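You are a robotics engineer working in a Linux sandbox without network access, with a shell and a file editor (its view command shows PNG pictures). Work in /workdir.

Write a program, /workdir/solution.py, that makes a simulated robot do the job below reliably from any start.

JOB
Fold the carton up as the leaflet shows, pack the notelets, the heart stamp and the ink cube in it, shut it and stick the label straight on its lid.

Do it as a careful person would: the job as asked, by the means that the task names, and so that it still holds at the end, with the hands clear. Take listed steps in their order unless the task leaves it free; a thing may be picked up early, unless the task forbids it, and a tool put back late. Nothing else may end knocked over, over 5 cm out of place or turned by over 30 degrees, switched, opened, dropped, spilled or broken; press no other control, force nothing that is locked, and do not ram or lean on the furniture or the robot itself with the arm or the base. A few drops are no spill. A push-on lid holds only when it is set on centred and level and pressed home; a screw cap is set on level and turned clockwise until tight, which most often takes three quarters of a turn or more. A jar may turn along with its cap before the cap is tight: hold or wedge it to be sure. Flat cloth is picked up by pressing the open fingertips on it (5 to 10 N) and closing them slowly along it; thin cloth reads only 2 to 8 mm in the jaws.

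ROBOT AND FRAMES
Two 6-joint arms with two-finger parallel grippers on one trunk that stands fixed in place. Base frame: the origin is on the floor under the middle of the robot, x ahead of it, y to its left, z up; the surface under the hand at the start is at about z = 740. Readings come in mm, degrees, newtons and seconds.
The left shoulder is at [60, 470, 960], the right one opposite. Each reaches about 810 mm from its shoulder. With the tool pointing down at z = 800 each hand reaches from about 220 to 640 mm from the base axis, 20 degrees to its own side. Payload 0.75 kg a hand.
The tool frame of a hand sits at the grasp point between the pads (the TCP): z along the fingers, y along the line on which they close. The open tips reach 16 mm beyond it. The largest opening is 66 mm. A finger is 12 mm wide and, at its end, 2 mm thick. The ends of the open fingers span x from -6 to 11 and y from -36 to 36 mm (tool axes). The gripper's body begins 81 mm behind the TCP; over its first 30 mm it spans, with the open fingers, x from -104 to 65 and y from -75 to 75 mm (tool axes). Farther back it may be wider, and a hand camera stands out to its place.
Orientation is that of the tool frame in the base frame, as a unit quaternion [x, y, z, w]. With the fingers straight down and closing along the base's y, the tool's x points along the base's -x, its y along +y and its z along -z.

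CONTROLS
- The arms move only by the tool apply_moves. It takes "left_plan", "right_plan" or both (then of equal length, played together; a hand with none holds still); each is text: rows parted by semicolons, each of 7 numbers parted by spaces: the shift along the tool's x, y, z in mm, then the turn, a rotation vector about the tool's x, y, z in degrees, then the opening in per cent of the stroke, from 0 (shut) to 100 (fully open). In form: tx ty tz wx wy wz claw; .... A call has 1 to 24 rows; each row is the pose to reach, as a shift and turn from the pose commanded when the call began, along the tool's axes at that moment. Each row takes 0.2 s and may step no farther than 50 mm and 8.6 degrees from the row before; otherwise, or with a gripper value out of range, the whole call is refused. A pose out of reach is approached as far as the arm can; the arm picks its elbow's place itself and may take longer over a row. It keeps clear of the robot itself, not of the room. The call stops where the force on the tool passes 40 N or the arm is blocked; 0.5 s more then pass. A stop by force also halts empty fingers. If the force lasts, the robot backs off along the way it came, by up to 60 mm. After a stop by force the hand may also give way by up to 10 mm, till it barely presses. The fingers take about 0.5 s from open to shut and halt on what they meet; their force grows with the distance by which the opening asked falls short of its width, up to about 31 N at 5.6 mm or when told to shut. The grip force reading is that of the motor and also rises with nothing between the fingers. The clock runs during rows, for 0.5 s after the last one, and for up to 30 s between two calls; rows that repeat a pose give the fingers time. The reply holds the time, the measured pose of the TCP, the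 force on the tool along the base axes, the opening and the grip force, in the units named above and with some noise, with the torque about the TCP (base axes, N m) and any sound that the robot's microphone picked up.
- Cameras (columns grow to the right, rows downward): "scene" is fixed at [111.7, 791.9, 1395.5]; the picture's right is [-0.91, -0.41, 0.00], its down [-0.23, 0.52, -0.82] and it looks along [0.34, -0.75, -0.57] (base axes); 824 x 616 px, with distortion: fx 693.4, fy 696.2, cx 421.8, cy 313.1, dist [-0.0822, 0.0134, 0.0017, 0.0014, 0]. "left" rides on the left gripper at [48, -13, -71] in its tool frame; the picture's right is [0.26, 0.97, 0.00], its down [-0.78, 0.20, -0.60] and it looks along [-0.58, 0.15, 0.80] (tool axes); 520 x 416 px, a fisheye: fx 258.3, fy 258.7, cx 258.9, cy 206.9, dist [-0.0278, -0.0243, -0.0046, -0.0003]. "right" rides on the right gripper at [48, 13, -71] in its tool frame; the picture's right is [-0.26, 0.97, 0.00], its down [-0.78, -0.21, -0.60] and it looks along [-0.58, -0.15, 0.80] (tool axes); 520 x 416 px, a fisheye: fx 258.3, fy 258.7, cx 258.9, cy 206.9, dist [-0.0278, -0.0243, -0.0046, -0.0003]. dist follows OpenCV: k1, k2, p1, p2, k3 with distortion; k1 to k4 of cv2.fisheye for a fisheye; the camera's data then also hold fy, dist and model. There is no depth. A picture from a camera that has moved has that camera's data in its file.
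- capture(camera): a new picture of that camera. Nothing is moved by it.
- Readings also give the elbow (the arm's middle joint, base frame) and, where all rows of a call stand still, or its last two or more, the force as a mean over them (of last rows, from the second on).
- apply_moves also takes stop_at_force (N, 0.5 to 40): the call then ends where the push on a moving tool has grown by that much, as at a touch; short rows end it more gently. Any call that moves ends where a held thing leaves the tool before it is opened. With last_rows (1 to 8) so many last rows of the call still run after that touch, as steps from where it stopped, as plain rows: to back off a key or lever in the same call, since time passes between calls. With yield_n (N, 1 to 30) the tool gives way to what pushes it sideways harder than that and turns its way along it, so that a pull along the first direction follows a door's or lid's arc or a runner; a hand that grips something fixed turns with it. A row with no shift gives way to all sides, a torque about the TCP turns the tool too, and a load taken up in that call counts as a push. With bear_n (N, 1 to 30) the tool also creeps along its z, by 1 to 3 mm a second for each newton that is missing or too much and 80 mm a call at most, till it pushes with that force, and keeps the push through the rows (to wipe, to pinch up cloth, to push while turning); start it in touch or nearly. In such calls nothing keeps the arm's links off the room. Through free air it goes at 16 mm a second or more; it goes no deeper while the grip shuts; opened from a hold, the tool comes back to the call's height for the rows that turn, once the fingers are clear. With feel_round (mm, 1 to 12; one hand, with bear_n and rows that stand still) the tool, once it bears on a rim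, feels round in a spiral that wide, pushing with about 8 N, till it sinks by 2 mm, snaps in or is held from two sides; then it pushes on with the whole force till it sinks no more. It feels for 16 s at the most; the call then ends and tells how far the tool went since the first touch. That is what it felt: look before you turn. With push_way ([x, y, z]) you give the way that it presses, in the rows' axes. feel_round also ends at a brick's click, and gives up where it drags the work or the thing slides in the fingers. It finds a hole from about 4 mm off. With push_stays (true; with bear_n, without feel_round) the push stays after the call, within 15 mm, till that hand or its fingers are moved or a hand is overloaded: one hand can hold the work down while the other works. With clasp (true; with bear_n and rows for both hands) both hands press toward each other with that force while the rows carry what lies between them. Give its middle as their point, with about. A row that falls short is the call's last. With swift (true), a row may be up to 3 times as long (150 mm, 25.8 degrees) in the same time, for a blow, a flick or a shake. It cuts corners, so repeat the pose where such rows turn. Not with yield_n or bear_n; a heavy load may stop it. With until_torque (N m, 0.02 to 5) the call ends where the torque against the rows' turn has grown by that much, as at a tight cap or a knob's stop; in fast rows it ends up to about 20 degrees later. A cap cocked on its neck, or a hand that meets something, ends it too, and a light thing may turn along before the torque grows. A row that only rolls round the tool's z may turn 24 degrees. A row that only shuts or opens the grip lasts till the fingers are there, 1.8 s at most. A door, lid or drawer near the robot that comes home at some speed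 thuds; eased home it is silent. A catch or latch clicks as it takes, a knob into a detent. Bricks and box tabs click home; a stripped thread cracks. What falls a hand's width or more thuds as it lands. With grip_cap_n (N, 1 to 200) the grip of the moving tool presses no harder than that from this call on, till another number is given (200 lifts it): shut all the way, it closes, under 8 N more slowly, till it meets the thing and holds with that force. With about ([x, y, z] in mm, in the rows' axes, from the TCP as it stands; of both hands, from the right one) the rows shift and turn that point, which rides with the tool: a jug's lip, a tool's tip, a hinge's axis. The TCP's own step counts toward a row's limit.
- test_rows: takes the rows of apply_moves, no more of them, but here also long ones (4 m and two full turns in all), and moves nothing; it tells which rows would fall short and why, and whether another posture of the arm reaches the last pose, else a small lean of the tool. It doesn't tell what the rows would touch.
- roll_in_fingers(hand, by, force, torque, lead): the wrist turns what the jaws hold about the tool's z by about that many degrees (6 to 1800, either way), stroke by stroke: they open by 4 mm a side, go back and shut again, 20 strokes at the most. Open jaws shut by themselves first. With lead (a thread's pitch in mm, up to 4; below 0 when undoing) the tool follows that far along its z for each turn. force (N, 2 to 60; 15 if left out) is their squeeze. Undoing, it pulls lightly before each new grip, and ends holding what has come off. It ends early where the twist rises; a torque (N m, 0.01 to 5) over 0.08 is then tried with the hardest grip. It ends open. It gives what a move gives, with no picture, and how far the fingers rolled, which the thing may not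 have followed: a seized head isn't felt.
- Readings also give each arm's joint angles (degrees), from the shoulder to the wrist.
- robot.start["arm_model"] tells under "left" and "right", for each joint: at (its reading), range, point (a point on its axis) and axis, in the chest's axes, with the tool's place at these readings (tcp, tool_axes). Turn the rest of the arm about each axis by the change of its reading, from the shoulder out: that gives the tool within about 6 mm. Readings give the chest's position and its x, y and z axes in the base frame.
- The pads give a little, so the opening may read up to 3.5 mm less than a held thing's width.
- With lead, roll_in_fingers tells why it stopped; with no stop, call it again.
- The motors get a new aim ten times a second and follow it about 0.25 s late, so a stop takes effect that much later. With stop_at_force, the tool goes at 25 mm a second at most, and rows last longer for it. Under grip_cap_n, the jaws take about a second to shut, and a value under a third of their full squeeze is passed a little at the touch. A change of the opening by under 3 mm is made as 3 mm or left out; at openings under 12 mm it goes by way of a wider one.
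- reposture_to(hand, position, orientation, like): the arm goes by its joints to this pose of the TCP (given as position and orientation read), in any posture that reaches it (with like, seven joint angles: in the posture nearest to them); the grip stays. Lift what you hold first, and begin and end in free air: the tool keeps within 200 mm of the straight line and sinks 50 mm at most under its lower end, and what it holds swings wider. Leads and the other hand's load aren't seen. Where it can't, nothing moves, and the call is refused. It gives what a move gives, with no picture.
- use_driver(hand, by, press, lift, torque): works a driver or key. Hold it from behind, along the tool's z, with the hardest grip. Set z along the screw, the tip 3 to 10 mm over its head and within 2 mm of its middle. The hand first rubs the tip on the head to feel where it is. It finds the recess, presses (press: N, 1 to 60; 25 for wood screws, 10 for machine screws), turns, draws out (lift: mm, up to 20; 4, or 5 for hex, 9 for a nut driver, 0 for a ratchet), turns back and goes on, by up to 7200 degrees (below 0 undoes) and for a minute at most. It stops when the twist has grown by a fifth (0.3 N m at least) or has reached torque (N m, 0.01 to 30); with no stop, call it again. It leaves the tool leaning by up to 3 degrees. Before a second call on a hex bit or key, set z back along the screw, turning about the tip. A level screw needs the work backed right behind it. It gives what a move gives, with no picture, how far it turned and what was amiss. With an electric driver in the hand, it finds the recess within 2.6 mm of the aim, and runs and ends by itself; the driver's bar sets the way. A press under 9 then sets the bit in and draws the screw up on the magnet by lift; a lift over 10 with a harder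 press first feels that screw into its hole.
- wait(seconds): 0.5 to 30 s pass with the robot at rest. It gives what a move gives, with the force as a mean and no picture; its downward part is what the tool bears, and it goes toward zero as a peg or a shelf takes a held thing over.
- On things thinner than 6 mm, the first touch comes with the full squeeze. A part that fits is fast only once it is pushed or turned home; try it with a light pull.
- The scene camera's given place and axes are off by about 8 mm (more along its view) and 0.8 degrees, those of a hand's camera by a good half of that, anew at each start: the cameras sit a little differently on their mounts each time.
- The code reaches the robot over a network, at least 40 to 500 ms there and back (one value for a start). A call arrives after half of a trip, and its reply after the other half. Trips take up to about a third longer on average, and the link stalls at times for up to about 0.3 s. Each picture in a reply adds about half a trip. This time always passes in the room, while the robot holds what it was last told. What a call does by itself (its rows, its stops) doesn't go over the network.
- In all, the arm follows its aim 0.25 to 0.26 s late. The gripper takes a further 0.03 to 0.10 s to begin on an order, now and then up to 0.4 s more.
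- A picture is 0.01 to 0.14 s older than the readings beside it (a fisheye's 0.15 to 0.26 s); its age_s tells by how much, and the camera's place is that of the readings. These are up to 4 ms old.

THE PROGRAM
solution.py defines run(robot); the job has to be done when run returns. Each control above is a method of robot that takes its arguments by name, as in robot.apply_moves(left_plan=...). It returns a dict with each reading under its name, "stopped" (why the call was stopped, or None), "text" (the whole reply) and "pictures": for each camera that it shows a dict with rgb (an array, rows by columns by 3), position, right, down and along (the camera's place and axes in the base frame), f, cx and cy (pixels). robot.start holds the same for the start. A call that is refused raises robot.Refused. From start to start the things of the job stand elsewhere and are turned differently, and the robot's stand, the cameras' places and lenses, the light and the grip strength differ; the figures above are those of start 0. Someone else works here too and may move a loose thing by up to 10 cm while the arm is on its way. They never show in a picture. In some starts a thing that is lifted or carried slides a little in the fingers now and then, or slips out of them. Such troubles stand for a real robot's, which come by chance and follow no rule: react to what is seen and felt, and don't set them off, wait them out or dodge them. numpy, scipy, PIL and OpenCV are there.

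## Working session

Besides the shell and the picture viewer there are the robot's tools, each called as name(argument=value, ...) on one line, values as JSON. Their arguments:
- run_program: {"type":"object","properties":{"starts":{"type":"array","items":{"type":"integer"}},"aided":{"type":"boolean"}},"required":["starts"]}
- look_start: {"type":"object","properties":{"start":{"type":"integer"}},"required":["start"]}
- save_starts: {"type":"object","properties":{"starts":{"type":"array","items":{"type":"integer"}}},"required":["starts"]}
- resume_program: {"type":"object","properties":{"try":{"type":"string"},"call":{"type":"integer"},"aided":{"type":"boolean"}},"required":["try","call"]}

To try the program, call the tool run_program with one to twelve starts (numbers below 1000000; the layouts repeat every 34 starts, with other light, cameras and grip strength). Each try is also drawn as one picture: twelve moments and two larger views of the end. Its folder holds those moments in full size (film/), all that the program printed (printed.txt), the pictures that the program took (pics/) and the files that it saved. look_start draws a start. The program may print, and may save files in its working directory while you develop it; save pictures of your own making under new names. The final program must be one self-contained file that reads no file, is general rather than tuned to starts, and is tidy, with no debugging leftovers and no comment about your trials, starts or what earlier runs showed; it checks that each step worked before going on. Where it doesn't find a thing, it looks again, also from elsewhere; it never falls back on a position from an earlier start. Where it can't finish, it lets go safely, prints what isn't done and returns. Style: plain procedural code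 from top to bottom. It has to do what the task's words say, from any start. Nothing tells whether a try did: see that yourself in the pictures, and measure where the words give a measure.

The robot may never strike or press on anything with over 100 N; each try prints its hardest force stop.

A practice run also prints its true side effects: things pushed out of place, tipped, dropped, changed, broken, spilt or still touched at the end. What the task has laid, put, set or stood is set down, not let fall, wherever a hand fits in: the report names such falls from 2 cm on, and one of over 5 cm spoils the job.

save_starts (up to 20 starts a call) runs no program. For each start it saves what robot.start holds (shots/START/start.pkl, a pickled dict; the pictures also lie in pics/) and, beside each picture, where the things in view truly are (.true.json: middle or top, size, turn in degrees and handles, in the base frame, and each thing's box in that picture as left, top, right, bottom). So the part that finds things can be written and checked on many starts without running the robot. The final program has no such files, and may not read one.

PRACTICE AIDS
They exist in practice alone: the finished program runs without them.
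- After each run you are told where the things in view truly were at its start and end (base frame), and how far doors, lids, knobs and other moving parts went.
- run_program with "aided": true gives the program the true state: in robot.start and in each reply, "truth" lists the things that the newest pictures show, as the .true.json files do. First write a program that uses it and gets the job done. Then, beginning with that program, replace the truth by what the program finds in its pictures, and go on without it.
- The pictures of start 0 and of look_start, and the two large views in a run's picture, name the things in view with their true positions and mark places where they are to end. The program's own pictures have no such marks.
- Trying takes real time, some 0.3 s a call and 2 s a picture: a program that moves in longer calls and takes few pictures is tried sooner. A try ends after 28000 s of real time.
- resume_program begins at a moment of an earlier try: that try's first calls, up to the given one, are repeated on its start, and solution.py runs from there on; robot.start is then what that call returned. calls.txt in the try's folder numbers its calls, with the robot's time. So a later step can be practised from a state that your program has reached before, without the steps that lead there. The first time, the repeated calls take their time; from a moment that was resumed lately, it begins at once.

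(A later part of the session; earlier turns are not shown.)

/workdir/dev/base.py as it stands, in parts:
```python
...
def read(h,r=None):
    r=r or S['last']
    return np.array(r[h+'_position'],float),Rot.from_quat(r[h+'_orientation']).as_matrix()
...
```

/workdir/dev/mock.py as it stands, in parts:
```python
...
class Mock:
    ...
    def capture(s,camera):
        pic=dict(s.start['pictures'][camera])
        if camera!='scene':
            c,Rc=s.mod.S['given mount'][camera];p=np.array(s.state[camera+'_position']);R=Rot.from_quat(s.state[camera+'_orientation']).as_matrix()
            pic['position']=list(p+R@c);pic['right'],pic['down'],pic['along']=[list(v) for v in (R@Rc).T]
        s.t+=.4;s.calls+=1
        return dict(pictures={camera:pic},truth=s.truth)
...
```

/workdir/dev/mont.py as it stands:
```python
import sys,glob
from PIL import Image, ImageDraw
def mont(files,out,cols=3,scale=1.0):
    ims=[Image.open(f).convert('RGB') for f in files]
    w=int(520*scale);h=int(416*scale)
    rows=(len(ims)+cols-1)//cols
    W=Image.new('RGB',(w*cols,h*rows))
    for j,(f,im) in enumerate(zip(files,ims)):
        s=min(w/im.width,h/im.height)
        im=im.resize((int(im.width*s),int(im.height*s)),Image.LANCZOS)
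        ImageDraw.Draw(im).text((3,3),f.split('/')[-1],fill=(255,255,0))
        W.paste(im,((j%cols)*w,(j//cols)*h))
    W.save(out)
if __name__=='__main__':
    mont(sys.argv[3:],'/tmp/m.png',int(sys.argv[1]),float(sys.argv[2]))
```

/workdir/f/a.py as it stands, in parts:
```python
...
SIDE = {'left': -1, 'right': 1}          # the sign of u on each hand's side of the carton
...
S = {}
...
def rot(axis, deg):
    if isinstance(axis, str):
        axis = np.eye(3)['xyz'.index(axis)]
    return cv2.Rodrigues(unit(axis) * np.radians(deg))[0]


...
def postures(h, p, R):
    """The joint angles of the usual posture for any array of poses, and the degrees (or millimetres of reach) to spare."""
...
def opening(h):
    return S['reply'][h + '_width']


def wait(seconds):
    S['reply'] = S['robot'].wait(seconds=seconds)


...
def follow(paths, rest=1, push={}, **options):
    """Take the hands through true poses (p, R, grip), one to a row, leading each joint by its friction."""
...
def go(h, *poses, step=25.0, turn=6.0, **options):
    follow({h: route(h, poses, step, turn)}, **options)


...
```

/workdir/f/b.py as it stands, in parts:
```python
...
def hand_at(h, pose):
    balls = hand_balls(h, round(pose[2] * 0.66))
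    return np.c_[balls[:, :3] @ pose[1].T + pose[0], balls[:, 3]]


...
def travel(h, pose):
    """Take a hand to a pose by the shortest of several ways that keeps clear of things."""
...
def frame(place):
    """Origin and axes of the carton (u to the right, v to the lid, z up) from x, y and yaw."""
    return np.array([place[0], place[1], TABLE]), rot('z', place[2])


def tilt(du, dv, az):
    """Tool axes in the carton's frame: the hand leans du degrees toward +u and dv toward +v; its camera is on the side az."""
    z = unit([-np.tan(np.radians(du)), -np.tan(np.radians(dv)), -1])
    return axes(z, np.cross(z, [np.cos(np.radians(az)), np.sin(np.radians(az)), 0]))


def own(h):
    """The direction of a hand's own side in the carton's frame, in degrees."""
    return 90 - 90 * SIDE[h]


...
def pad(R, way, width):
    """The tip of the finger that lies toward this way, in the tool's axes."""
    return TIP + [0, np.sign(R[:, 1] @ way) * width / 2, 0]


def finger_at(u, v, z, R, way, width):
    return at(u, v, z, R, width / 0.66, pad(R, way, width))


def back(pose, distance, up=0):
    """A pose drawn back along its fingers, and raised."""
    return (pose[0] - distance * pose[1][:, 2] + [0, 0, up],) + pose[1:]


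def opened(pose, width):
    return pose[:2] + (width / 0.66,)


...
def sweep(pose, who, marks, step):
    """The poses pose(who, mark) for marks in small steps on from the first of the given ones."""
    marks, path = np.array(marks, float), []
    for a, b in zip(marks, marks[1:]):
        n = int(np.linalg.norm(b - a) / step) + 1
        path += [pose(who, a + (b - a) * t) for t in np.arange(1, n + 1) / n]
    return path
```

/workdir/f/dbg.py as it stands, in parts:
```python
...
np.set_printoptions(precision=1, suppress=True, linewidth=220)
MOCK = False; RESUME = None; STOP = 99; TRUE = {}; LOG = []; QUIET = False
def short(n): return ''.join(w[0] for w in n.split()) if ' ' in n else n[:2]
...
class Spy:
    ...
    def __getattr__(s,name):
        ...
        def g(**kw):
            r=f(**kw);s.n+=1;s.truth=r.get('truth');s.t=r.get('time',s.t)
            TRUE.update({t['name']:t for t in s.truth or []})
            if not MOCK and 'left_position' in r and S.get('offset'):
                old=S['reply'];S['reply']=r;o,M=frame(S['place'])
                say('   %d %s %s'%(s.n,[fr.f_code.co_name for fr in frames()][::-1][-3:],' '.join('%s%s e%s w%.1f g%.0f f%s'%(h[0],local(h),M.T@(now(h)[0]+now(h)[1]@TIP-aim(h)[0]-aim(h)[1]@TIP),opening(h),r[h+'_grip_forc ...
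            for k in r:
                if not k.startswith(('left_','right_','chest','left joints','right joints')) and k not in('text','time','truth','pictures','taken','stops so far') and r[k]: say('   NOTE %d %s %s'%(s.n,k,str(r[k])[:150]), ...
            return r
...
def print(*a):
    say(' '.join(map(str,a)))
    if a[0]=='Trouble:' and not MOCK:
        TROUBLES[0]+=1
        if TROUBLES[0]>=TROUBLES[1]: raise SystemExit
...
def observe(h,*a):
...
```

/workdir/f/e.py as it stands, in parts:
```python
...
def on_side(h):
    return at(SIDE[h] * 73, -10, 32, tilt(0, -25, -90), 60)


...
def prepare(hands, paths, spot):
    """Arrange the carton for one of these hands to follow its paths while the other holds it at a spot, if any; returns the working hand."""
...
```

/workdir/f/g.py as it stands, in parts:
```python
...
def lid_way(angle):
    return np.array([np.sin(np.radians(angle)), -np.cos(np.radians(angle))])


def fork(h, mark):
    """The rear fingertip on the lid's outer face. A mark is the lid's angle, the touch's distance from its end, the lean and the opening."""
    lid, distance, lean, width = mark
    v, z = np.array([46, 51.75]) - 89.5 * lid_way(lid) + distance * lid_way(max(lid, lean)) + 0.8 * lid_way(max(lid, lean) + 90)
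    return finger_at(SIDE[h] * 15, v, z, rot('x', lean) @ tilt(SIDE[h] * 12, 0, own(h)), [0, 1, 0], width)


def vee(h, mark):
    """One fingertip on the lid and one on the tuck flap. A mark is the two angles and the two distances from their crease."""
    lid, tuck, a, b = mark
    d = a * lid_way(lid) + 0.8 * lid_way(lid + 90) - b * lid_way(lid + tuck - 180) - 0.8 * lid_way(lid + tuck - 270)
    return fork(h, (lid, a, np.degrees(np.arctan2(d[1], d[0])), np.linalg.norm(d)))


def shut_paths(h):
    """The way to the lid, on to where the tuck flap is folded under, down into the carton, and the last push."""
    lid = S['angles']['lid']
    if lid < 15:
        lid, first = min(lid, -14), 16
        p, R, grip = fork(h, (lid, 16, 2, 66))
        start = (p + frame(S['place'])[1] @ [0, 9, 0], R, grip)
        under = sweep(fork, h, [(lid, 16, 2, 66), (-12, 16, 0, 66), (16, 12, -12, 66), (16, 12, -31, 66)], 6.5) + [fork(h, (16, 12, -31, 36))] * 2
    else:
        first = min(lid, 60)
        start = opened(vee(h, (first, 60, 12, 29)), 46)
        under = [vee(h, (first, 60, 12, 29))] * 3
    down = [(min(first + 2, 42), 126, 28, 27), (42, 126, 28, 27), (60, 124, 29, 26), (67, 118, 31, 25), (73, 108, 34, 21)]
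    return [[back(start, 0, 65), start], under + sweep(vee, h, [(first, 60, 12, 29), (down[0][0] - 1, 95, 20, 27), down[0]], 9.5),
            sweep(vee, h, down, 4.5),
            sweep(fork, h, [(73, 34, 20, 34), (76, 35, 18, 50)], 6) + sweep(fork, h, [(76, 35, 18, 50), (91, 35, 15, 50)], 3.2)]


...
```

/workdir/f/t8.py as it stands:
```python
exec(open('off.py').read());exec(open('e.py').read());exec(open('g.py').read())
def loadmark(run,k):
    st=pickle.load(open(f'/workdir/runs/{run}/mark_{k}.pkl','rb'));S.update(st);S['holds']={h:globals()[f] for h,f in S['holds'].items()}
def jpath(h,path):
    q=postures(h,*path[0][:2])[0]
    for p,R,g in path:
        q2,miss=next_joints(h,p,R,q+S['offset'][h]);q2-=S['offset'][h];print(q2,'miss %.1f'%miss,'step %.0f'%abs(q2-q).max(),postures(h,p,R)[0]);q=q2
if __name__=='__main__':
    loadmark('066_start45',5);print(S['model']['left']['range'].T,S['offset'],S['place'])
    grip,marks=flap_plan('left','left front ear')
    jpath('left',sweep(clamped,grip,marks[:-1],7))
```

View /workdir/runs/067_start65/film.png

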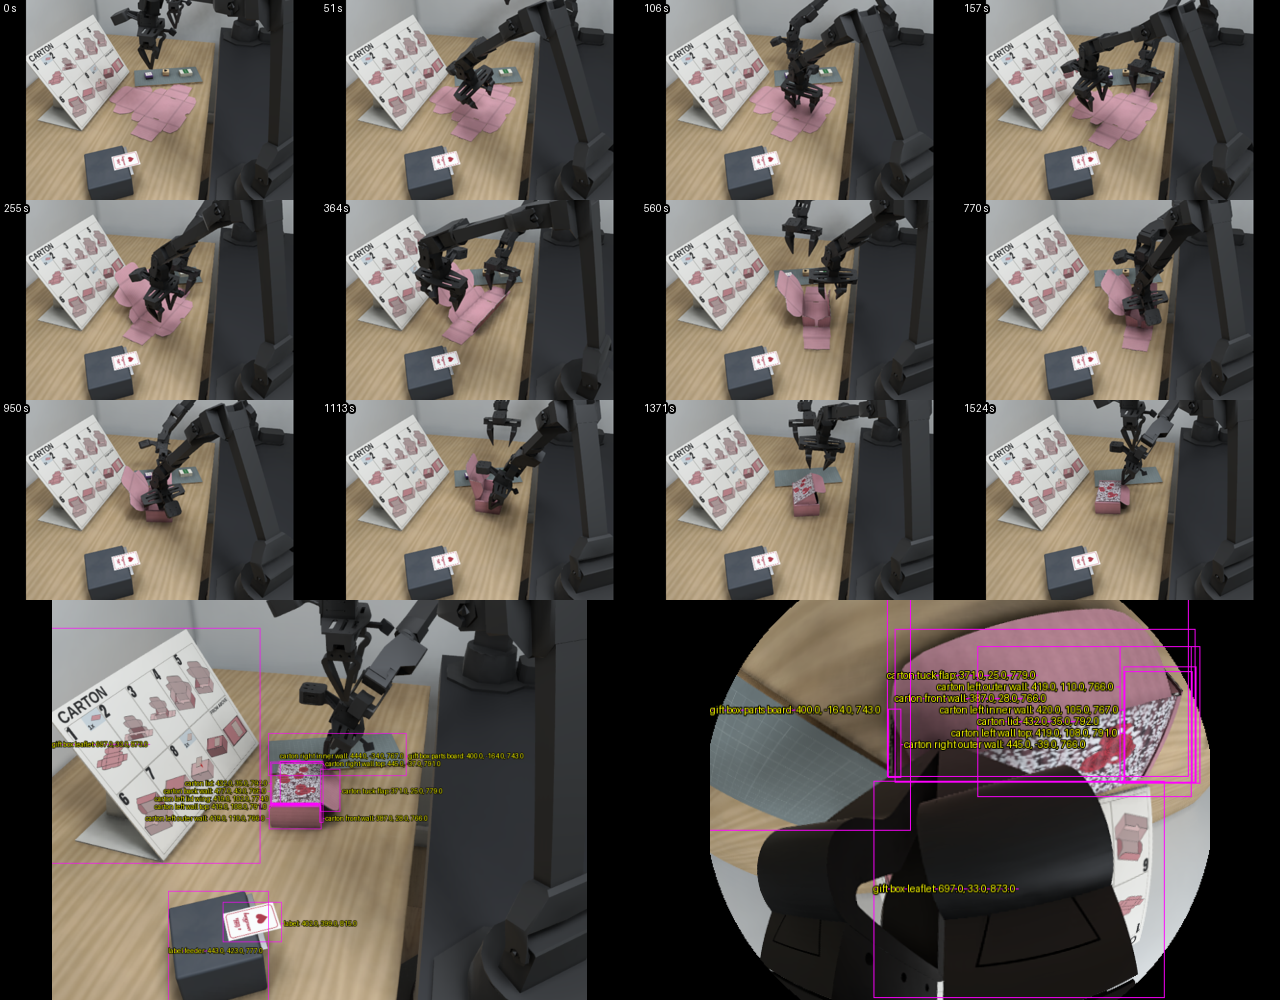

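```bash
cd /workdir/runs; grep -l "vee" */printed.txt; for r in $(grep -l "^vee\| vee" */printed.txt | tail -3); do echo == $r; grep -A14 "behind" $r | cut -c1-330 | tail -32; done
```

```text
055_start11/printed.txt
056_start11/printed.txt
== 055_start11/printed.txt
[514] behind | Lwing=84 tuck=62 | [336  12 741] -92 t0 | R[ 73.1 -10.2  32.9] e[ 0.4 -0.3 -0.1] w6
[516] 16 | lid=13 | [335  12 741] -92 t0 | R[ 73.1 -10.4  32.8] e[ 0.4 -0.5 -0.1] w6
[518] vee | lid=18 tuck=98 | [335  12 741] -92 t0 | R[ 73.2 -10.3  32.8] e[ 0.5 -0.5 -0.1] w6
[523] alone | Lout=90 lid=22 tuck=74 | [345  11 741] -88 t0 |
[526] 36 | Lwing=87 lid=41 Rwing=87 tuck=82 | [348  12 741] -90 t0 |
[529] 56 | Lfe=89 lid=60 | [352  12 741] -91 t0 | L[-13.8 -18.   81.8] e[ 1.2 -1.6  0.8] w30
[532] 74 | lid=74 tuck=62 | [354  12 741] -91 t0 | L[-14.  -22.3  63.9] e[ 1.  -0.1  1.7] w36
[535] 90 | F=92 lid=87 tuck=43 | [351  16 741] -93 t0 | L[-19.  -30.7  45.7] e[-4.   1.   0.5] w50
[541] free | lid=54 tuck=53 | [351  15 741] -92 t0 |
[547] shut |  | [351  15 741] -92 t0 |
MARK shut call 547
== 056_start11/printed.txt
[514] behind | Lwing=84 tuck=62 | [336  13 741] -91 t0 | R[ 73.  -10.9  32.5] e[-0.4  0.2 -0.1] w6
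[516] 16 | lid=13 | [335  13 741] -91 t0 | R[ 73.1 -11.   32.5] e[-0.3  0.  -0.1] w6
[518] vee | lid=18 tuck=125 | [335  13 741] -91 t0 | R[ 73.2 -11.1  32.5] e[-0.2 -0.1 -0.1] w6
[523] alone | Lout=90 | [335  13 741] -91 t0 |
[526] 42 | Lfe=89 Lwing=86 lid=39 Rwing=87 tuck=128 | [336  12 741] -91 t0 | L[-13.2  -6.6  95.3] e[1.8 0.8 0.3] w26
[529] 60 | lid=55 tuck=126 | [336  12 741] -91 t0 | L[-13.4 -18.7  79.4] e[ 1.6 -0.4  2.8] w26
[532] 73 | lid=70 tuck=103 | [340  12 741] -92 t0 | L[-13.6 -24.5  64.7] e[ 1.4 -1.   1.9] w36
[535] 90 | Lwing=89 lid=92 Rwing=89 tuck=88 | [338  15 741] -91 t0 | L[-18.1 -33.3  41.9] e[-3.1 -0.6 -3.2] w50
[541] free |  | [338  14 741] -91 t0 |
[547] shut |  | [338  14 741] -91 t0 |
MARK shut call 547
```

```bash
cd /workdir/f; sed -i 's/if local(h)\[2\]<100))/if local(h)[2]<HIGH))/; s/^MOCK = False;/HIGH = 100; MOCK = False;/' dbg.py; cat > x2.py <<'E'
HIGH=150
def snap(h): S['robot'].capture(camera=h)
def shut_lid():
    S['unsure'] = {'lid': (-55, -20)}
    h = prepare(['left'], lambda h: [sum(shut_paths(h), [])[::2]], on_side)
    observe(h)
    behind, under, down, home = shut_paths(h)
    travel(h, behind[0])
    go(h, behind[1], step=18, rest=0)
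    follow({h: under[:13]});snap(h)
    follow({h: under[13:18]});snap(h)
    follow({h: under[18:]});snap(h)
    wait(1)
    for t in (135,145,155):
        follow({h: [vee(h,(18,t,30,29))]*3});snap(h)
    wait(3)
    follow({h: [vee(h,(18,126,28,27))]*3});snap(h)
    follow({h: [opened(vee(h,(18,126,28,27)),66)]*3});snap(h)
    raise SystemExit
E
./b "$(cat x2.py)
RESUME=('066_start65',19)"
```

```text
(no output)
```

resume_program(try="066_start65", call=735, aided=true)

```text
start 65: the program ran to its end; ended at 1333 s after 31 calls; force stops 0; side effects: stationery box right side is still touched; stationery box right inner is still touched; picture: runs/068_start65/film.png
truly, at the start (base frame, mm): carton middle [363.0, 65.0, 741.0], turned -106.0 degrees; notelets middle [319.0, -191.0, 756.0], turned -67.0 degrees; carton inside top [367.0, 64.0, 742.0], turned -106.0 degrees; heart stamp middle [408.0, -171.0, 758.0], turned -78.0 degrees; ink cube middle [479.0, -131.0, 757.0], turned -65.0 degrees; label middle [402.0, 399.0, 815.0], turned -60.0 degrees; gift box parts board middle [400.0, -164.0, 744.0], turned -71.0 degrees; carton left outer wall middle [390.0, 163.0, 741.0], turned to -0.0 degrees (shut 90.0, open 0.0); carton left wall top middle [397.0, 189.0, 741.0], turned to -0.0 degrees (shut 90.0, open 0.0); carton left inner wall middle [405.0, 215.0, 741.0], turned to -0.0 degrees (shut 90.0, open 0.0); carton left front ear middle [321.0, 173.0, 741.0], turned to -0.0 degrees (shut 90.0, open 0.0); carton right inner wall middle [322.0, -84.0, 741.0], turned to -0.0 degrees (shut 90.0, open 0.0); carton left back ear middle [455.0, 136.0, 741.0], turned to 0.0 degrees (shut 90.0, open 0.0); carton right wall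 top middle [329.0, -58.0, 741.0], turned to -0.0 degrees (shut 90.0, open 0.0); carton front wall middle [295.0, 84.0, 741.0], turned to -0.0 degrees (shut 90.0, open 0.0); carton right back ear middle [405.0, -43.0, 741.0], turned to 0.0 degrees (shut 90.0, open 0.0)
truly, at the end (base frame, mm): carton middle [341.0, 30.0, 741.0], turned -73.0 degrees; notelets middle [337.0, 53.0, 751.0], turned -70.0 degrees; carton inside top [345.0, 31.0, 742.0], turned -73.0 degrees; heart stamp middle [328.0, 2.0, 753.0], turned -73.0 degrees; ink cube middle [367.0, 12.0, 752.0], turned -73.0 degrees; label middle [402.0, 399.0, 815.0], turned -60.0 degrees; carton right wall top middle [363.0, -41.0, 791.0], turned to 88.5 degrees (shut 90.0, open 0.0); carton tuck flap middle [354.0, 34.0, 879.0], turned to 86.7 degrees (shut 90.0, open 0.0); carton right inner wall middle [363.0, -39.0, 767.0], turned to 92.0 degrees (shut 90.0, open 0.0); carton right outer wall middle [364.0, -43.0, 767.0], turned to 89.5 degrees (shut 90.0, open 0.0); carton right front ear middle [338.0, -49.0, 765.0], turned to 89.4 degrees (shut 90.0, open 0.0); carton lid middle [380.0, 42.0, 836.0], turned to 5.1 degrees (shut 90.0, open 0.0); carton right lid wing middle [383.0, -30.0, 835.0], turned to 83.8 degrees (shut 90.0, open 0.0); carton left lid wing middle [342.0, 103.0, 835.0], turned to 83.7 degrees (shut 90.0, open 0.0); carton front wall middle [297.0, 16.0, 766.0], turned to 89.7 degrees (shut 90.0, open 0.0); carton back wall middle [385.0, 43.0, 766.0], turned to 90.9 degrees (shut 90.0, open 0.0)
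truly, parts that move: carton left outer wall turns from 90 (shut) to 0 (open) degrees: -0 at the start, -0 to -0 on the way, -0 at the end; carton left wall top turns from 90 (shut) to 0 (open) degrees: -0 at the start, -0 to 85 on the way, 85 at the end; carton left inner wall turns from 90 (shut) to 0 (open) degrees: -0 at the start, -0 to -0 on the way, -0 at the end; carton left front ear turns from 90 (shut) to 0 (open) degrees: -0 at the start, -0 to -0 on the way, -0 at the end; carton right inner wall turns from 90 (shut) to 0 (open) degrees: -0 at the start, -0 to 92 on the way, 92 at the end; carton left back ear turns from 90 (shut) to 0 (open) degrees: 0 at the start, 0 to 0 on the way, 0 at the end; carton right wall top turns from 90 (shut) to 0 (open) degrees: -0 at the start, -0 to 88.9 on the way, 88.5 at the end; carton front wall turns from 90 (shut) to 0 (open) degrees: -0 at the start, -0 to 89.7 on the way, 89.7 at the end
#19 shut_lid call 735 t 0
 [739] l q0.84 [339  28 -72] e[-1.7 -0.  -0. ] li -41/-41
 [745] l q0.88 [340  31 -73] e[-1.3  0.2 -0.6] li -41/-41
   NOTE 755 stopped stopped in row 3 (left hand): the held thing left the tool; the commanded pose is now the measured one
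   NOTE 755 stopped in row 3 (left hand) the held thing left the tool; the commanded pose is now the measured one
end call 766 t 1333
```

```bash
cd /workdir/runs/068_start65; cut -c1-250 log.txt | sed -n '11,$p' | grep -v "'snap'" | sed 's/ rt=..//; s/ r[iof]e*=..//g; s/ [lr]be=..//g'; ls pics
```

```text
 [745] l q0.88 [340  31 -73] e[-1.3  0.2 -0.6] li -41/-41
   746 ['shut_lid', 'travel'] r[75.4 -8.3 35.1] e[ 0.4 -0.   0. ] w5.7 g18 f[1. 1. 3.] tu=63 fr=90 rw=84 ba=89 li=-41
   747 ['shut_lid', 'go'] l[-17.1  80.6 102. ] e[-2.1 -1.6 -0.1] w65.7 g0 f[ 0. -1.  3.] r[75.4 -8.3 35.1] e[0.4 0.  0. ] w5.7 g18 f[1. 2. 4.] tu=63 li=-41 lw=84 fr=90 rw=84
   748 ['shut_lid'] l[-15.2   0.3 143.6] e[-0.2  3.2  0.1] w65.7 g0 f[-6.  6. -0.] r[75.5 -8.4 35. ] e[ 0.5 -0.1 -0.1] w5.7 g19 f[1. 1. 4.] tu=63 rw=84 li=14 fr=90 lw=84
   750 ['shut_lid'] l[-15.7   8.4 125.8] e[-0.7 -1.3 -0.4] w35.7 g1 f[ 8. -8. -2.] r[75.5 -8.4 35. ] e[ 0.5 -0.2 -0.1] w5.7 g18 f[ 0. -2.  3.] tu=82 rw=84 li=19 lw=84 fr=90
   752 ['shut_lid'] l[-15.   15.1 122.9] e[-0.   0.4  9.9] w27.4 g4 f[ 1.  1. 11.] r[75.7 -8.2 34.9] e[ 0.7  0.  -0.2] w5.7 g18 f[ 0. -1.  3.] tu=105 rw=84 li=15 lw=84 fr=90
   754 ['shut_lid', 'wait'] l[-14.9  15.2 122.9] e[0.1 0.4 9.9] w27.4 g4 f[ 1.  1. 12.] r[75.9 -8.2 34.9] e[ 0.9  0.1 -0.2] w5.7 g18 f[ 0. -2.  4.] tu=105 rw=84 li=15 lw=84 fr=90
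   755 ['shut_lid'] l[-14.7  14.1 112.9] e[ 0.3 -2.3  2.9] w23.9 g1 f[-4.  4. -0.] r[75.7 -8.2 35.1] e[ 0.7  0.1 -0. ] w5.7 g18 f[ 2.  3. -1.] tu=128 li=20 rw=84 lw=84 fr=90
   NOTE 755 stopped stopped in row 3 (left hand): the held thing left the tool; the commanded pose is now the measured one
   NOTE 755 stopped in row 3 (left hand) the held thing left the tool; the commanded pose is now the measured one
   756 ['shut_lid'] l[-14.5  14.9 113.8] e[ 0.5 -1.5  3.8] w24.3 g1 f[ 2. -1. -3.] r[75.8 -8.2 35. ] e[ 0.8  0.  -0.1] w5.7 g19 f[ 2.  4. -3.] tu=127 li=19 rw=84 lw=84 fr=90
   758 ['shut_lid'] l[-13.2  20.6 116.8] e[1.8 1.9 7.9] w17.5 g2 f[ 7. -8. -2.] r[76.8 -7.6 35.2] e[1.8 0.7 0.1] w5.7 g18 f[ 2.  4. -3.] tu=139 li=16 rw=84 lw=84 fr=90
   760 ['shut_lid'] l[-12.2  22.7 117. ] e[2.8 1.5 8.6] w12.9 g1 f[ 6. -8. -1.] r[77.2 -7.1 35.1] e[ 2.3  1.1 -0. ] w5.7 g18 f[ 2.  4. -2.] tu=149 li=16 rw=84 lw=84 fr=90
   762 ['shut_lid', 'wait'] l[-12.2  22.8 117.4] e[2.8 1.7 9. ] w12.9 g2 f[ 5. -7. -1.] r[77.2 -7.3 35.2] e[2.2 0.9 0.1] w5.7 g18 f[ 1.  2. -3.] tu=148 li=16 rw=84 lw=84 fr=90
   763 ['shut_lid'] l[-10.9  18.6 123.3] e[ 4.1  3.8 10.3] w26.2 g1 f[-6.  5.  0.] r[76.6 -7.8 35.1] e[ 1.6  0.5 -0. ] w5.7 g18 f[ 1.  2. -2.] tu=111 li=13 rw=84 lw=84 fr=90
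   765 ['shut_lid'] l[-11.4  18.3 123.4] e[ 3.6  3.5 10.4] w66.1 g0 f[-4.  4. -0.] r[76.4 -7.9 35.3] e[1.5 0.3 0.2] w5.7 g18 f[ 0.  1. -2.] tu=87 li=5 rw=84 lw=84 fr=90
end call 766 t 1333
794_right.json
794_right.png
798_left.json
798_left.png
804_left.json
804_left.png
808_left.json
808_left.png
810_left.json
810_left.png
812_left.json
812_left.png
816_left.json
816_left.png
818_left.json
818_left.png
820_left.json
820_left.png
823_left.json
823_left.png
825_left.json
825_left.png
```

```bash
cd /workdir; python3 dev/mont.py 3 1 runs/068_start65/pics/{804,808,810,812,816,820}_left.png; cd f; cat > t13.py <<'E'
exec(open("t9.py").read().rsplit("if __name__",1)[0])
loadmark('066_start65',19);S['place']=np.array([340,31,-73.]);S['angles']['lid']=-41
h='left';P=shut_paths(h);jpath(h,P[1][10:]+P[2]);print(S['model'][h]['range'].T)
E
python3 t13.py
```

```text
[ 47.9  31.5  79.   25.   68.9 -32.2] miss 0.0 step 0 [ 47.9  31.5  79.   25.1  68.9 -32.2]
[ 45.4  33.8  76.1  30.4  73.8 -34.7] miss 0.0 step 5 [ 45.4  33.8  76.1  30.5  73.8 -34.7]
[ 43.2  36.4  73.   35.4  78.8 -36.5] miss 0.0 step 5 [ 43.2  36.4  73.   35.4  78.8 -36.4]
[ 41.9  38.2  71.3  35.2  79.4 -37.5] miss 0.0 step 2 [ 41.9  38.2  71.3  35.2  79.4 -37.5]
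[ 41.9  38.2  71.3  35.2  79.4 -37.5] miss 0.0 step 0 [ 41.9  38.2  71.3  35.2  79.4 -37.5]
[ 43.4  36.4  73.7  31.9  75.7 -36.6] miss 0.0 step 4 [ 43.4  36.4  73.7  31.9  75.7 -36.6]
[ 44.7  35.   75.6  28.8  72.5 -35.6] miss 0.0 step 3 [ 44.7  35.   75.6  28.9  72.5 -35.6]
[ 45.8  34.   77.2  26.1  69.7 -34.5] miss 0.0 step 3 [ 45.8  33.9  77.2  26.1  69.7 -34.5]
[ 46.8  33.2  78.5  23.7  67.4 -33.4] miss 0.0 step 2 [ 46.8  33.2  78.5  23.7  67.3 -33.4]
[ 47.5  32.7  79.5  21.7  65.5 -32.5] miss 0.0 step 2 [ 47.5  32.7  79.5  21.7  65.5 -32.5]
[ 48.1  32.3  80.3  20.1  64.  -31.7] miss 0.0 step 2 [ 48.1  32.3  80.3  20.1  63.9 -31.7]
[ 48.5  32.2  80.9  19.   62.9 -31.2] miss 0.0 step 1 [ 48.5  32.2  80.9  19.   62.8 -31.2]
[ 48.5  32.4  81.   18.6  62.3 -31.2] miss 0.0 step 1 [ 48.5  32.4  81.   18.6  62.3 -31.1]
[ 50.6  31.1  83.3  14.4  59.  -28.1] miss 0.0 step 4 [ 50.6  31.1  83.3  14.5  59.  -28.1]
[ 52.7  30.   85.4   9.9  56.  -24.4] miss 0.0 step 5 [ 52.7  30.   85.5   9.9  55.9 -24.4]
[ 54.9  29.2  87.4   4.9  53.2 -20.2] miss 0.0 step 5 [ 54.8  29.2  87.4   4.9  53.2 -20.2]
[ 57.   28.7  89.1  -0.6  50.8 -15.4] miss 0.0 step 5 [ 57.   28.7  89.2  -0.6  50.8 -15.4]
[ 59.2  28.5  90.7  -6.5  48.9 -10.1] miss 0.0 step 6 [ 59.2  28.4  90.7  -6.5  48.8 -10. ]
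[ 61.4  28.5  92.1 -12.8  47.4  -4.2] miss 0.0 step 6 [ 61.4  28.5  92.1 -12.8  47.4  -4.2]
[ 62.9  28.7  93.  -17.2  46.7  -0. ] miss 0.0 step 4 [ 62.9  28.7  93.  -17.2  46.7   0. ]
[ 64.4  29.1  93.8 -21.7  46.2   4.3] miss 0.0 step 5 [ 64.4  29.1  93.8 -21.7  46.2   4.4]
[ 65.9  29.6  94.5 -26.3  46.    8.8] miss 0.0 step 5 [ 65.9  29.6  94.5 -26.3  46.    8.8]
[ 67.3  30.3  95.  -30.8  46.1  13.2] miss 0.0 step 5 [ 67.3  30.2  95.1 -30.9  46.   13.2]
[ 68.7  31.1  95.5 -35.3  46.4  17.5] miss 0.0 step 4 [ 68.7  31.   95.5 -35.3  46.4  17.6]
[ 68.8  31.3  95.6 -35.3  46.1  17.8] miss 0.0 step 0 [ 68.8  31.3  95.6 -35.3  46.1  17.8]
[ 68.9  31.6  95.7 -35.5  45.9  18.2] miss 0.0 step 0 [ 68.9  31.6  95.7 -35.5  45.8  18.2]
[ 69.   31.9  95.8 -35.9  45.6  18.8] miss 0.0 step 1 [ 69.   31.9  95.8 -35.9  45.6  18.8]
[ 68.   31.8  95.6 -32.1  44.7  15.5] miss 0.0 step 4 [ 68.   31.7  95.6 -32.1  44.6  15.5]
[ 67.1  31.7  95.4 -28.7  43.9  12.6] miss 0.0 step 3 [ 67.1  31.7  95.4 -28.7  43.9  12.6]
[ 66.4  31.7  95.2 -25.8  43.4  10.1] miss 0.0 step 3 [ 66.4  31.7  95.2 -25.8  43.3  10.1]
[[-175. -104.    2. -175. -105. -175.]
 [ 175.   70.  178.  175.  126.  175.]]
```

View /tmp/m.png

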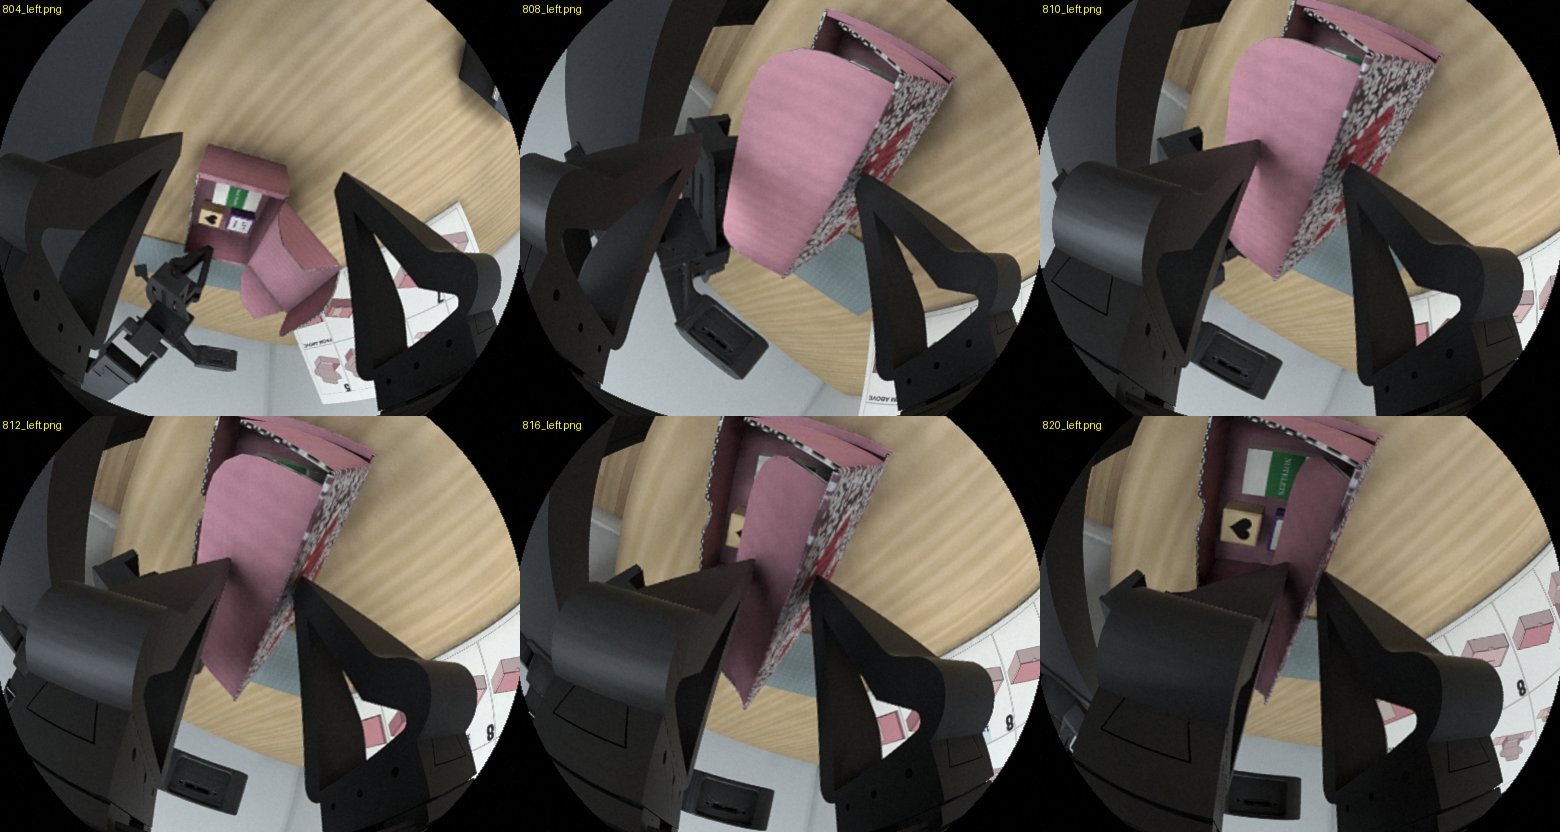

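```bash
cd /workdir/f; python3 - <<'E'
g=open('g.py').read()
old=g[g.index("def vee(h, mark):"):g.index("def shut_lid():")]
new='''def vee(h, mark):
    """One fingertip on the lid and one on the tuck flap, each at a fixed distance from their crease. A mark is the two angles."""
    lid, tuck = mark
    d = 25 * lid_way(lid) + 0.8 * lid_way(lid + 90) - 27 * lid_way(lid + tuck - 180) - 0.8 * lid_way(lid + tuck - 270)
    return fork(h, (lid, np.degrees(np.arctan2(d[1], d[0])), np.linalg.norm(d)))


def shut_paths(h):
    """The way to the lid, on to where the tuck flap is folded under, down into the carton, and the last push."""
    lid = S['angles']['lid']
    if lid < 15:
        lid, first = min(lid, -14), 17
        p, R, grip = fork(h, (lid, 2, 66))
        start = (p + frame(S['place'])[1] @ [0, 9, 0], R, grip)
        under = sweep(fork, h, [(lid, 2, 66), (-12, 0, 66), (first, -14, 66), (first, -41, 66)], 6.5)
    else:
        first = min(lid, 55)
        start, under = vee(h, (first, 45)), []
    return [[back(start, 0, 65), start], under + [vee(h, (first, 56))] * 2 + sweep(vee, h, [(first, 56), (first, 138)], 11),
            sweep(vee, h, [(first, 138), (56, 136), (66, 126), (73, 116)], 4.5),
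            sweep(fork, h, [(73, 40, 30), (75, 20, 34), (77, 18, 44)], 6) + sweep(fork, h, [(77, 18, 44), (91, 15, 44)], 3.2)]


'''
g=g.replace(old,new)
old=g[g.index("def fork(h, mark):"):g.index("def vee(h, mark):")]
new='''def fork(h, mark):
    """The rear fingertip on the lid's outer face, near its end. A mark is the lid's angle, the lean and the opening."""
    lid, lean, width = mark
    v, z = np.array([46, 51.75]) - 89.5 * lid_way(lid) + 25 * lid_way(max(lid, lean)) + 0.8 * lid_way(max(lid, lean) + 90)
    return finger_at(SIDE[h] * 15, v, z, rot('x', lean) @ tilt(SIDE[h] * 12, 0, own(h)), [0, 1, 0], width)


'''
g=g.replace(old,new)
open('g.py','w').write(g)
E
cat > t13.py <<'E'
exec(open("t9.py").read().rsplit("if __name__",1)[0])
loadmark('066_start65',19);S['place']=np.array([340,31,-73.]);S['angles']['lid']=-41
h='left';P=shut_paths(h);o,M=frame(S['place']);B=hand_at('right',on_side('right'))
for k,path in enumerate(P):
  for p,R,g in path:
    A=hand_at(h,(p,R,g));R2=M.T@R;w=g*.66
    print(k,'lean %.0f w %.0f'%(np.degrees(np.arctan2(R2[1,2],-R2[2,2])),w),M.T@(p+R@pad(R2,[0,1,0],w)-o),M.T@(p+R@pad(R2,[0,-1,0],w)-o),postures(h,p,R)[0],'%.0f'%(cdist(A[:,:3],B[:,:3])-A[:,3:]-B[:,3]).min())
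E
python3 t13.py
```

```text
0 lean 2 w 66 [-15.  115.4 159.3] [-15.   49.4 157. ] [ 46.4  30.7  74.1   5.5  65.1 -28.4] 60
0 lean 2 w 66 [-15.  115.4  94.3] [-15.   49.4  92. ] [ 46.4  35.2  79.3   5.9  55.4 -29.2] 37
1 lean 2 w 66 [-15.   99.1  99.9] [-15.   33.1  98.1] [ 47.9  33.6  81.    6.   55.4 -27.6] 30
1 lean 1 w 66 [-15.   91.3 104.7] [-15.   25.3 103.4] [ 48.6  32.7  81.5   6.2  55.9 -27. ] 30
1 lean 1 w 66 [-15.   83.  108.8] [-15.   17.  107.9] [ 49.4  31.8  82.1   6.4  56.3 -26.3] 30
1 lean 0 w 66 [-15.   74.3 112. ] [-15.    8.3 111.5] [ 50.2  31.1  82.7   6.7  56.5 -25.6] 29
1 lean -0 w 66 [-15.   65.4 114.3] [-15.   -0.6 114.3] [ 51.   30.4  83.4   6.9  56.6 -24.8] 24
1 lean -3 w 66 [-15.   55.2 115.7] [-15.  -10.7 118.9] [ 51.   30.2  83.2   9.9  58.2 -25.9] 19
1 lean -6 w 66 [-15.   47.3 116.2] [-15.  -18.4 122.7] [ 50.7  30.2  82.8  12.9  59.7 -27.1] 15
1 lean -8 w 66 [-15.   40.7 116. ] [-15.  -24.6 125.7] [ 50.2  30.5  82.3  15.8  61.2 -28.5] 12
1 lean -11 w 66 [-15.   34.3 115.2] [-15.  -30.5 128. ] [ 49.8  30.8  81.9  18.6  62.7 -29.7] 9
1 lean -14 w 66 [-15.   27.9 113.7] [-15.  -36.1 129.6] [ 49.3  31.3  81.6  21.4  64.  -30.9] 8
1 lean -19 w 66 [-15.   27.9 113.7] [-15.  -34.3 135.6] [ 47.2  33.   79.2  26.3  68.2 -33.7] 8
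1 lean -25 w 66 [-15.   27.9 113.7] [-15.  -32.  141.3] [ 45.1  35.   76.6  30.8  72.5 -35.8] 9
1 lean -30 w 66 [-15.   27.9 113.7] [-15.  -29.1 146.9] [ 43.2  37.2  73.9  35.   76.9 -37.4] 12
1 lean -36 w 66 [-15.   27.9 113.7] [-15.  -25.8 152.1] [ 41.4  39.7  71.1  38.9  81.4 -38.4] 15
1 lean -41 w 66 [-15.   27.9 113.7] [-15.  -21.9 157. ] [ 39.8  42.3  68.2  42.7  85.8 -38.9] 20
1 lean -44 w 47 [-15.   27.9 113.7] [-15.   -5.8 146. ] [ 38.3  45.2  65.4  44.5  88.3 -39.5] 28
1 lean -44 w 47 [-15.   27.9 113.7] [-15.   -5.8 146. ] [ 38.3  45.2  65.4  44.5  88.3 -39.5] 28
1 lean -38 w 44 [-15.   27.9 113.7] [-15.   -6.9 141.3] [ 39.7  42.5  68.2  40.8  84.1 -39.4] 27
1 lean -33 w 42 [-15.   27.9 113.7] [-15.   -7.2 136.5] [ 41.3  40.   70.9  36.9  79.7 -38.8] 26
1 lean -28 w 39 [-15.   27.9 113.7] [-15.   -6.6 131.7] [ 42.9  37.7  73.6  32.9  75.4 -37.7] 27
1 lean -22 w 36 [-15.   27.9 113.7] [-15.   -5.2 127.1] [ 44.7  35.6  76.1  28.5  71.1 -36.1] 28
1 lean -17 w 32 [-15.   27.9 113.7] [-15.   -2.9 122.8] [ 46.6  33.7  78.6  23.7  66.8 -33.8] 29
1 lean -11 w 28 [-15.   27.9 113.7] [-15.   0. 119.] [ 48.6  32.   81.   18.4  62.6 -30.8] 30
1 lean -5 w 24 [-15.   27.9 113.7] [-15.    3.6 115.8] [ 50.8  30.5  83.3  12.2  58.7 -26.9] 28
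1 lean 1 w 20 [-15.   27.9 113.7] [-15.    7.7 113.2] [ 53.2  29.3  85.5   5.   55.  -21.8] 25
2 lean 5 w 20 [-15.   23.3 112.1] [-15.    3.1 110.2] [ 55.5  28.5  87.6  -0.6  52.4 -17. ] 23
2 lean 10 w 20 [-15.   18.8 110.2] [-15.   -1.3 106.8] [ 57.9  28.   89.4  -6.7  50.3 -11.5] 17
2 lean 14 w 20 [-15.   14.4 108. ] [-15.   -5.5 103.1] [ 60.3  27.8  91.1 -13.2  48.7  -5.5] 12
2 lean 18 w 21 [-15.   10.3 105.5] [-15.   -9.3  99.1] [ 62.7  28.   92.5 -20.   47.8   0.9] 5
2 lean 22 w 21 [-15.    6.3 102.6] [-15.  -12.8  94.8] [ 65.   28.4  93.7 -26.9  47.5   7.5] -8
2 lean 26 w 21 [-15.    2.6  99.5] [-15.  -16.   90.2] [ 67.2  29.2  94.7 -33.7  47.9  14. ] -18
2 lean 31 w 21 [-15.   -0.9  96.1] [-15.  -18.8  85.4] [ 69.4  30.3  95.4 -40.2  48.8  20.3] -24
2 lean 35 w 21 [-15.   -4.1  92.4] [-15.  -21.3  80.4] [ 71.4  31.6  95.9 -46.3  50.4  26.2] -22
2 lean 39 w 21 [-15.   -7.   88.5] [-15.  -23.4  75.2] [ 73.4  33.3  96.2 -51.8  52.3  31.5] -18
2 lean 40 w 22 [-15.   -8.6  86.1] [-15.  -25.5  71.9] [ 73.9  33.9  96.2 -53.1  52.8  33. ] -15
2 lean 41 w 23 [-15.  -10.   83.7] [-15.  -27.4  68.6] [ 74.5  34.6  96.3 -54.4  53.4  34.5] -12
2 lean 42 w 24 [-15.  -11.4  81.2] [-15.  -29.3  65.1] [ 75.1  35.3  96.2 -55.7  53.9  36. ] -8
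2 lean 43 w 25 [-15.  -12.6  78.7] [-15.  -30.9  61.6] [ 75.6  36.   96.2 -57.   54.5  37.4] -4
2 lean 43 w 26 [-15.  -13.6  76.3] [-15.  -32.8  58.1] [ 76.   36.6  96.2 -57.6  54.7  38.2] -1
2 lean 44 w 28 [-15.  -14.6  73.9] [-15.  -34.6  54.7] [ 76.3  37.1  96.1 -58.2  54.9  39.1] 2
2 lean 44 w 29 [-15.  -15.4  71.4] [-15.  -36.2  51.1] [ 76.6  37.7  96.1 -58.8  55.2  39.9] 6
3 lean 35 w 31 [-15.  -15.6  70.8] [-15.  -41.   53.1] [ 73.5  34.6  96.3 -48.4  49.4  31.1] -12
3 lean 30 w 32 [-15.  -15.8  70.3] [-15.  -43.5  54.3] [ 71.7  33.3  96.2 -41.8  46.9  25.3] -20
3 lean 25 w 33 [-15.  -15.9  69.8] [-15.  -45.8  55.8] [ 69.7  32.3  95.9 -34.5  45.   18.9] -25
3 lean 20 w 34 [-15.  -16.1  69.2] [-15.  -48.   57.6] [ 67.7  31.6  95.5 -26.6  43.8  11.8] -26
3 lean 19 w 39 [-15.  -16.4  68.1] [-15.  -53.3  55.4] [ 67.6  31.6  95.5 -25.2  43.5  10.9] -26
3 lean 18 w 44 [-15.  -16.7  67. ] [-15.  -58.5  53.4] [ 67.5  31.7  95.5 -23.8  43.3  10. ] -26
3 lean 17 w 44 [-15.  -17.3  64. ] [-15.  -59.3  50.8] [ 67.3  31.9  95.5 -23.   42.8   9.4] -26
3 lean 17 w 44 [-15.  -17.9  60.9] [-15.  -60.   48.1] [ 67.1  32.2  95.5 -22.2  42.4   8.9] -26
3 lean 16 w 44 [-15.  -18.2  57.7] [-15.  -60.5  45.4] [ 66.9  32.5  95.5 -21.4  41.9   8.2] -26
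3 lean 16 w 44 [-15.  -18.4  54.6] [-15.  -60.8  42.7] [ 66.6  32.8  95.5 -20.6  41.5   7.6] -25
3 lean 15 w 44 [-15.  -18.5  51.4] [-15. -61.  40.] [ 66.4  33.1  95.5 -19.7  41.1   6.9] -24
```

```bash
cd /workdir/f; ./b "HIGH=150;TROUBLES[1]=2;RESUME=('066_start65',19)"
```

```text
(no output)
```

resume_program(try="066_start65", call=735, aided=true)

```text
start 65: the program ran to its end; ended at 1531 s after 139 calls; force stops 0; side effects: stationery box lid is still touched; picture: runs/069_start65/film.png
truly, at the start (base frame, mm): carton middle [363.0, 65.0, 741.0], turned -106.0 degrees; notelets middle [319.0, -191.0, 756.0], turned -67.0 degrees; carton inside top [367.0, 64.0, 742.0], turned -106.0 degrees; heart stamp middle [408.0, -171.0, 758.0], turned -78.0 degrees; ink cube middle [479.0, -131.0, 757.0], turned -65.0 degrees; label middle [402.0, 399.0, 815.0], turned -60.0 degrees; gift box parts board middle [400.0, -164.0, 744.0], turned -71.0 degrees; carton left outer wall middle [390.0, 163.0, 741.0], turned to -0.0 degrees (shut 90.0, open 0.0); carton left wall top middle [397.0, 189.0, 741.0], turned to -0.0 degrees (shut 90.0, open 0.0); carton left inner wall middle [405.0, 215.0, 741.0], turned to -0.0 degrees (shut 90.0, open 0.0); carton left front ear middle [321.0, 173.0, 741.0], turned to -0.0 degrees (shut 90.0, open 0.0); carton right inner wall middle [322.0, -84.0, 741.0], turned to -0.0 degrees (shut 90.0, open 0.0); carton left back ear middle [455.0, 136.0, 741.0], turned to 0.0 degrees (shut 90.0, open 0.0); carton right wall top middle [329.0, -58.0, 741.0], turned to -0.0 degrees (shut 90.0, open 0.0); carton front wall middle [295.0, 84.0, 741.0], turned to -0.0 degrees (shut 90.0, open 0.0);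 carton right back ear middle [405.0, -43.0, 741.0], turned to 0.0 degrees (shut 90.0, open 0.0)
truly, at the end (base frame, mm): carton middle [542.0, 22.0, 741.0], turned -113.0 degrees; notelets middle [535.0, 47.0, 751.0], turned -113.0 degrees; carton inside top [546.0, 21.0, 742.0], turned -113.0 degrees; label middle [402.0, 399.0, 815.0], turned -60.0 degrees; carton left wall top middle [570.0, 90.0, 791.0], turned to 83.6 degrees (shut 90.0, open 0.0); carton left lid wing middle [567.0, 85.0, 774.0], turned to 88.8 degrees (shut 90.0, open 0.0); carton left inner wall middle [569.0, 87.0, 767.0], turned to 95.5 degrees (shut 90.0, open 0.0); carton left outer wall middle [571.0, 92.0, 766.0], turned to 90.2 degrees (shut 90.0, open 0.0); carton lid middle [542.0, 22.0, 792.0], turned to 87.5 degrees (shut 90.0, open 0.0); carton tuck flap middle [484.0, 46.0, 779.0], turned to 37.5 degrees (shut 90.0, open 0.0); carton front wall middle [500.0, 40.0, 766.0], turned to 91.6 degrees (shut 90.0, open 0.0); carton back wall middle [584.0, 5.0, 766.0], turned to 91.6 degrees (shut 90.0, open 0.0); carton right wall top middle [514.0, -46.0, 791.0], turned to 87.6 degrees (shut 90.0, open 0.0); carton right lid wing middle [514.0, -40.0, 774.0], turned to 88.6 degrees (shut 90.0, open 0.0); carton right outer wall middle [513.0, -48.0, 766.0], turned to 89.5 degrees (shut 90.0, open 0.0); gift box leaflet middle [707.0, 31.0, 873.0], turned -96.0 degrees
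truly, parts that move: carton left outer wall turns from 90 (shut) to 0 (open) degrees: -0 at the start, -0 to 90.3 on the way, 90.2 at the end; carton left wall top turns from 90 (shut) to 0 (open) degrees: -0 at the start, -0 to 85 on the way, 83.6 at the end; carton left inner wall turns from 90 (shut) to 0 (open) degrees: -0 at the start, -0 to 95.7 on the way, 95.5 at the end; carton left front ear turns from 90 (shut) to 0 (open) degrees: -0 at the start, -0 to 89.4 on the way, 89.4 at the end; carton right inner wall turns from 90 (shut) to 0 (open) degrees: -0 at the start, -0 to 91.8 on the way, 91.6 at the end; carton left back ear turns from 90 (shut) to 0 (open) degrees: 0 at the start, 0 to 89.4 on the way, 89.4 at the end; carton right wall top turns from 90 (shut) to 0 (open) degrees: -0 at the start, -0 to 89 on the way, 87.6 at the end; carton front wall turns from 90 (shut) to 0 (open) degrees: -0 at the start, -0 to 91.6 on the way, 91.6 at the end
#19 shut_lid call 735 t 0
   drag [340.  28. -72.] -> [368.  40. -72.] l:side cost 3
 [739] r q0.82 [341  28 -72] e[ 0.1 -0.3 -0.2] li -42/-41
 [749] l q0.84 [366  42 -72] e[-1.   0.2 -0.4] li -41/nan
 [752] l q0.80 [365  42 -72] e[-1.8 -0.1 -0.3] li -41/-41
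 [758] l q0.82 [365  46 -73] e[-1.9 -0.  -0.4] li -41/-41
   NOTE 761 stopped stopped in row 24 (left hand): the held thing left the tool; the commanded pose is now the measured one
   NOTE 761 stopped in row 24 (left hand) the held thing left the tool; the commanded pose is now the measured one
 [775] l q0.58 [380  47 -69] e[-1.  -0.3 -0.4] li 53/nan
 [777] l q0.75 [379  47 -70] e[-1.6  0.  -1. ] li 53/nan lo 97/90
 [794] l q0.67 [402  48 -77] e[-8.9 -2.1  0.3] fr 82/90 li 48/52 tu 89/64
 [797] l q0.76 [410  51 -78] e[-0.3  0.9 -0.8] li 53/nan lo 98/90
 [814] l q0.69 [441  47 -85] e[-0.9 -0.8 -0.5] fr 78/90 li 63/53 tu 88/64 rfe 82/89 ro 82/90
 [817] l q0.73 [443  48 -85] e[ 0.9  0.2 -0.6] li 52/nan lo 97/90 rfe 82/89 ro 82/90
 [828] l q0.66 [475  42 -96] e[-0.6  0.2 -0.6] li 53/nan tu 90/65 lo 97/90 rfe 82/89 ro 82/89
Trouble: the lid does not stay shut
 [837] l q0.35 [477  41 -95] e[ 2.  -1.2 -0. ] li 53/53 tu 90/65 lo 97/90 rfe 82/89
   drag [477.  41. -95.] -> [476.  40. -80.] l:wall cost 0
   TRAVEL left spare 0 first 129 last 3
 [841] r q0.83 [476  42 -95] e[ 0.7  0.3 -0.4] li 54/53 lo 97/90 rfe 81/89
 [851] l q0.74 [ 515   35 -109] e[-0.3  0.3 -0.6] li 56/54 lt 86/76 rfe 81/89
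   drag [ 515.   35. -109.] -> [476.  40. -80.] l:wall cost 6
 [855] r q0.75 [ 516   35 -109] e[ 0.6  0.1 -0.3] li 56/54 lo 97/90 lt 86/76 rfe 80/89
 [865] l q0.69 [ 532   24 -110] e[ 0.8 -0.2  0.8] li 59/58 lt 86/75 rfe 80/89
   drag [ 532.   24. -110.] -> [476.  40. -80.] l:side cost 8
 [871] r q0.58 [ 531   28 -110] e[0.2 4.  0.6] li 53/58 lt 86/75 ro 97/90
Trouble: the side wall is not between the fingers
end call 874 t 1530
```

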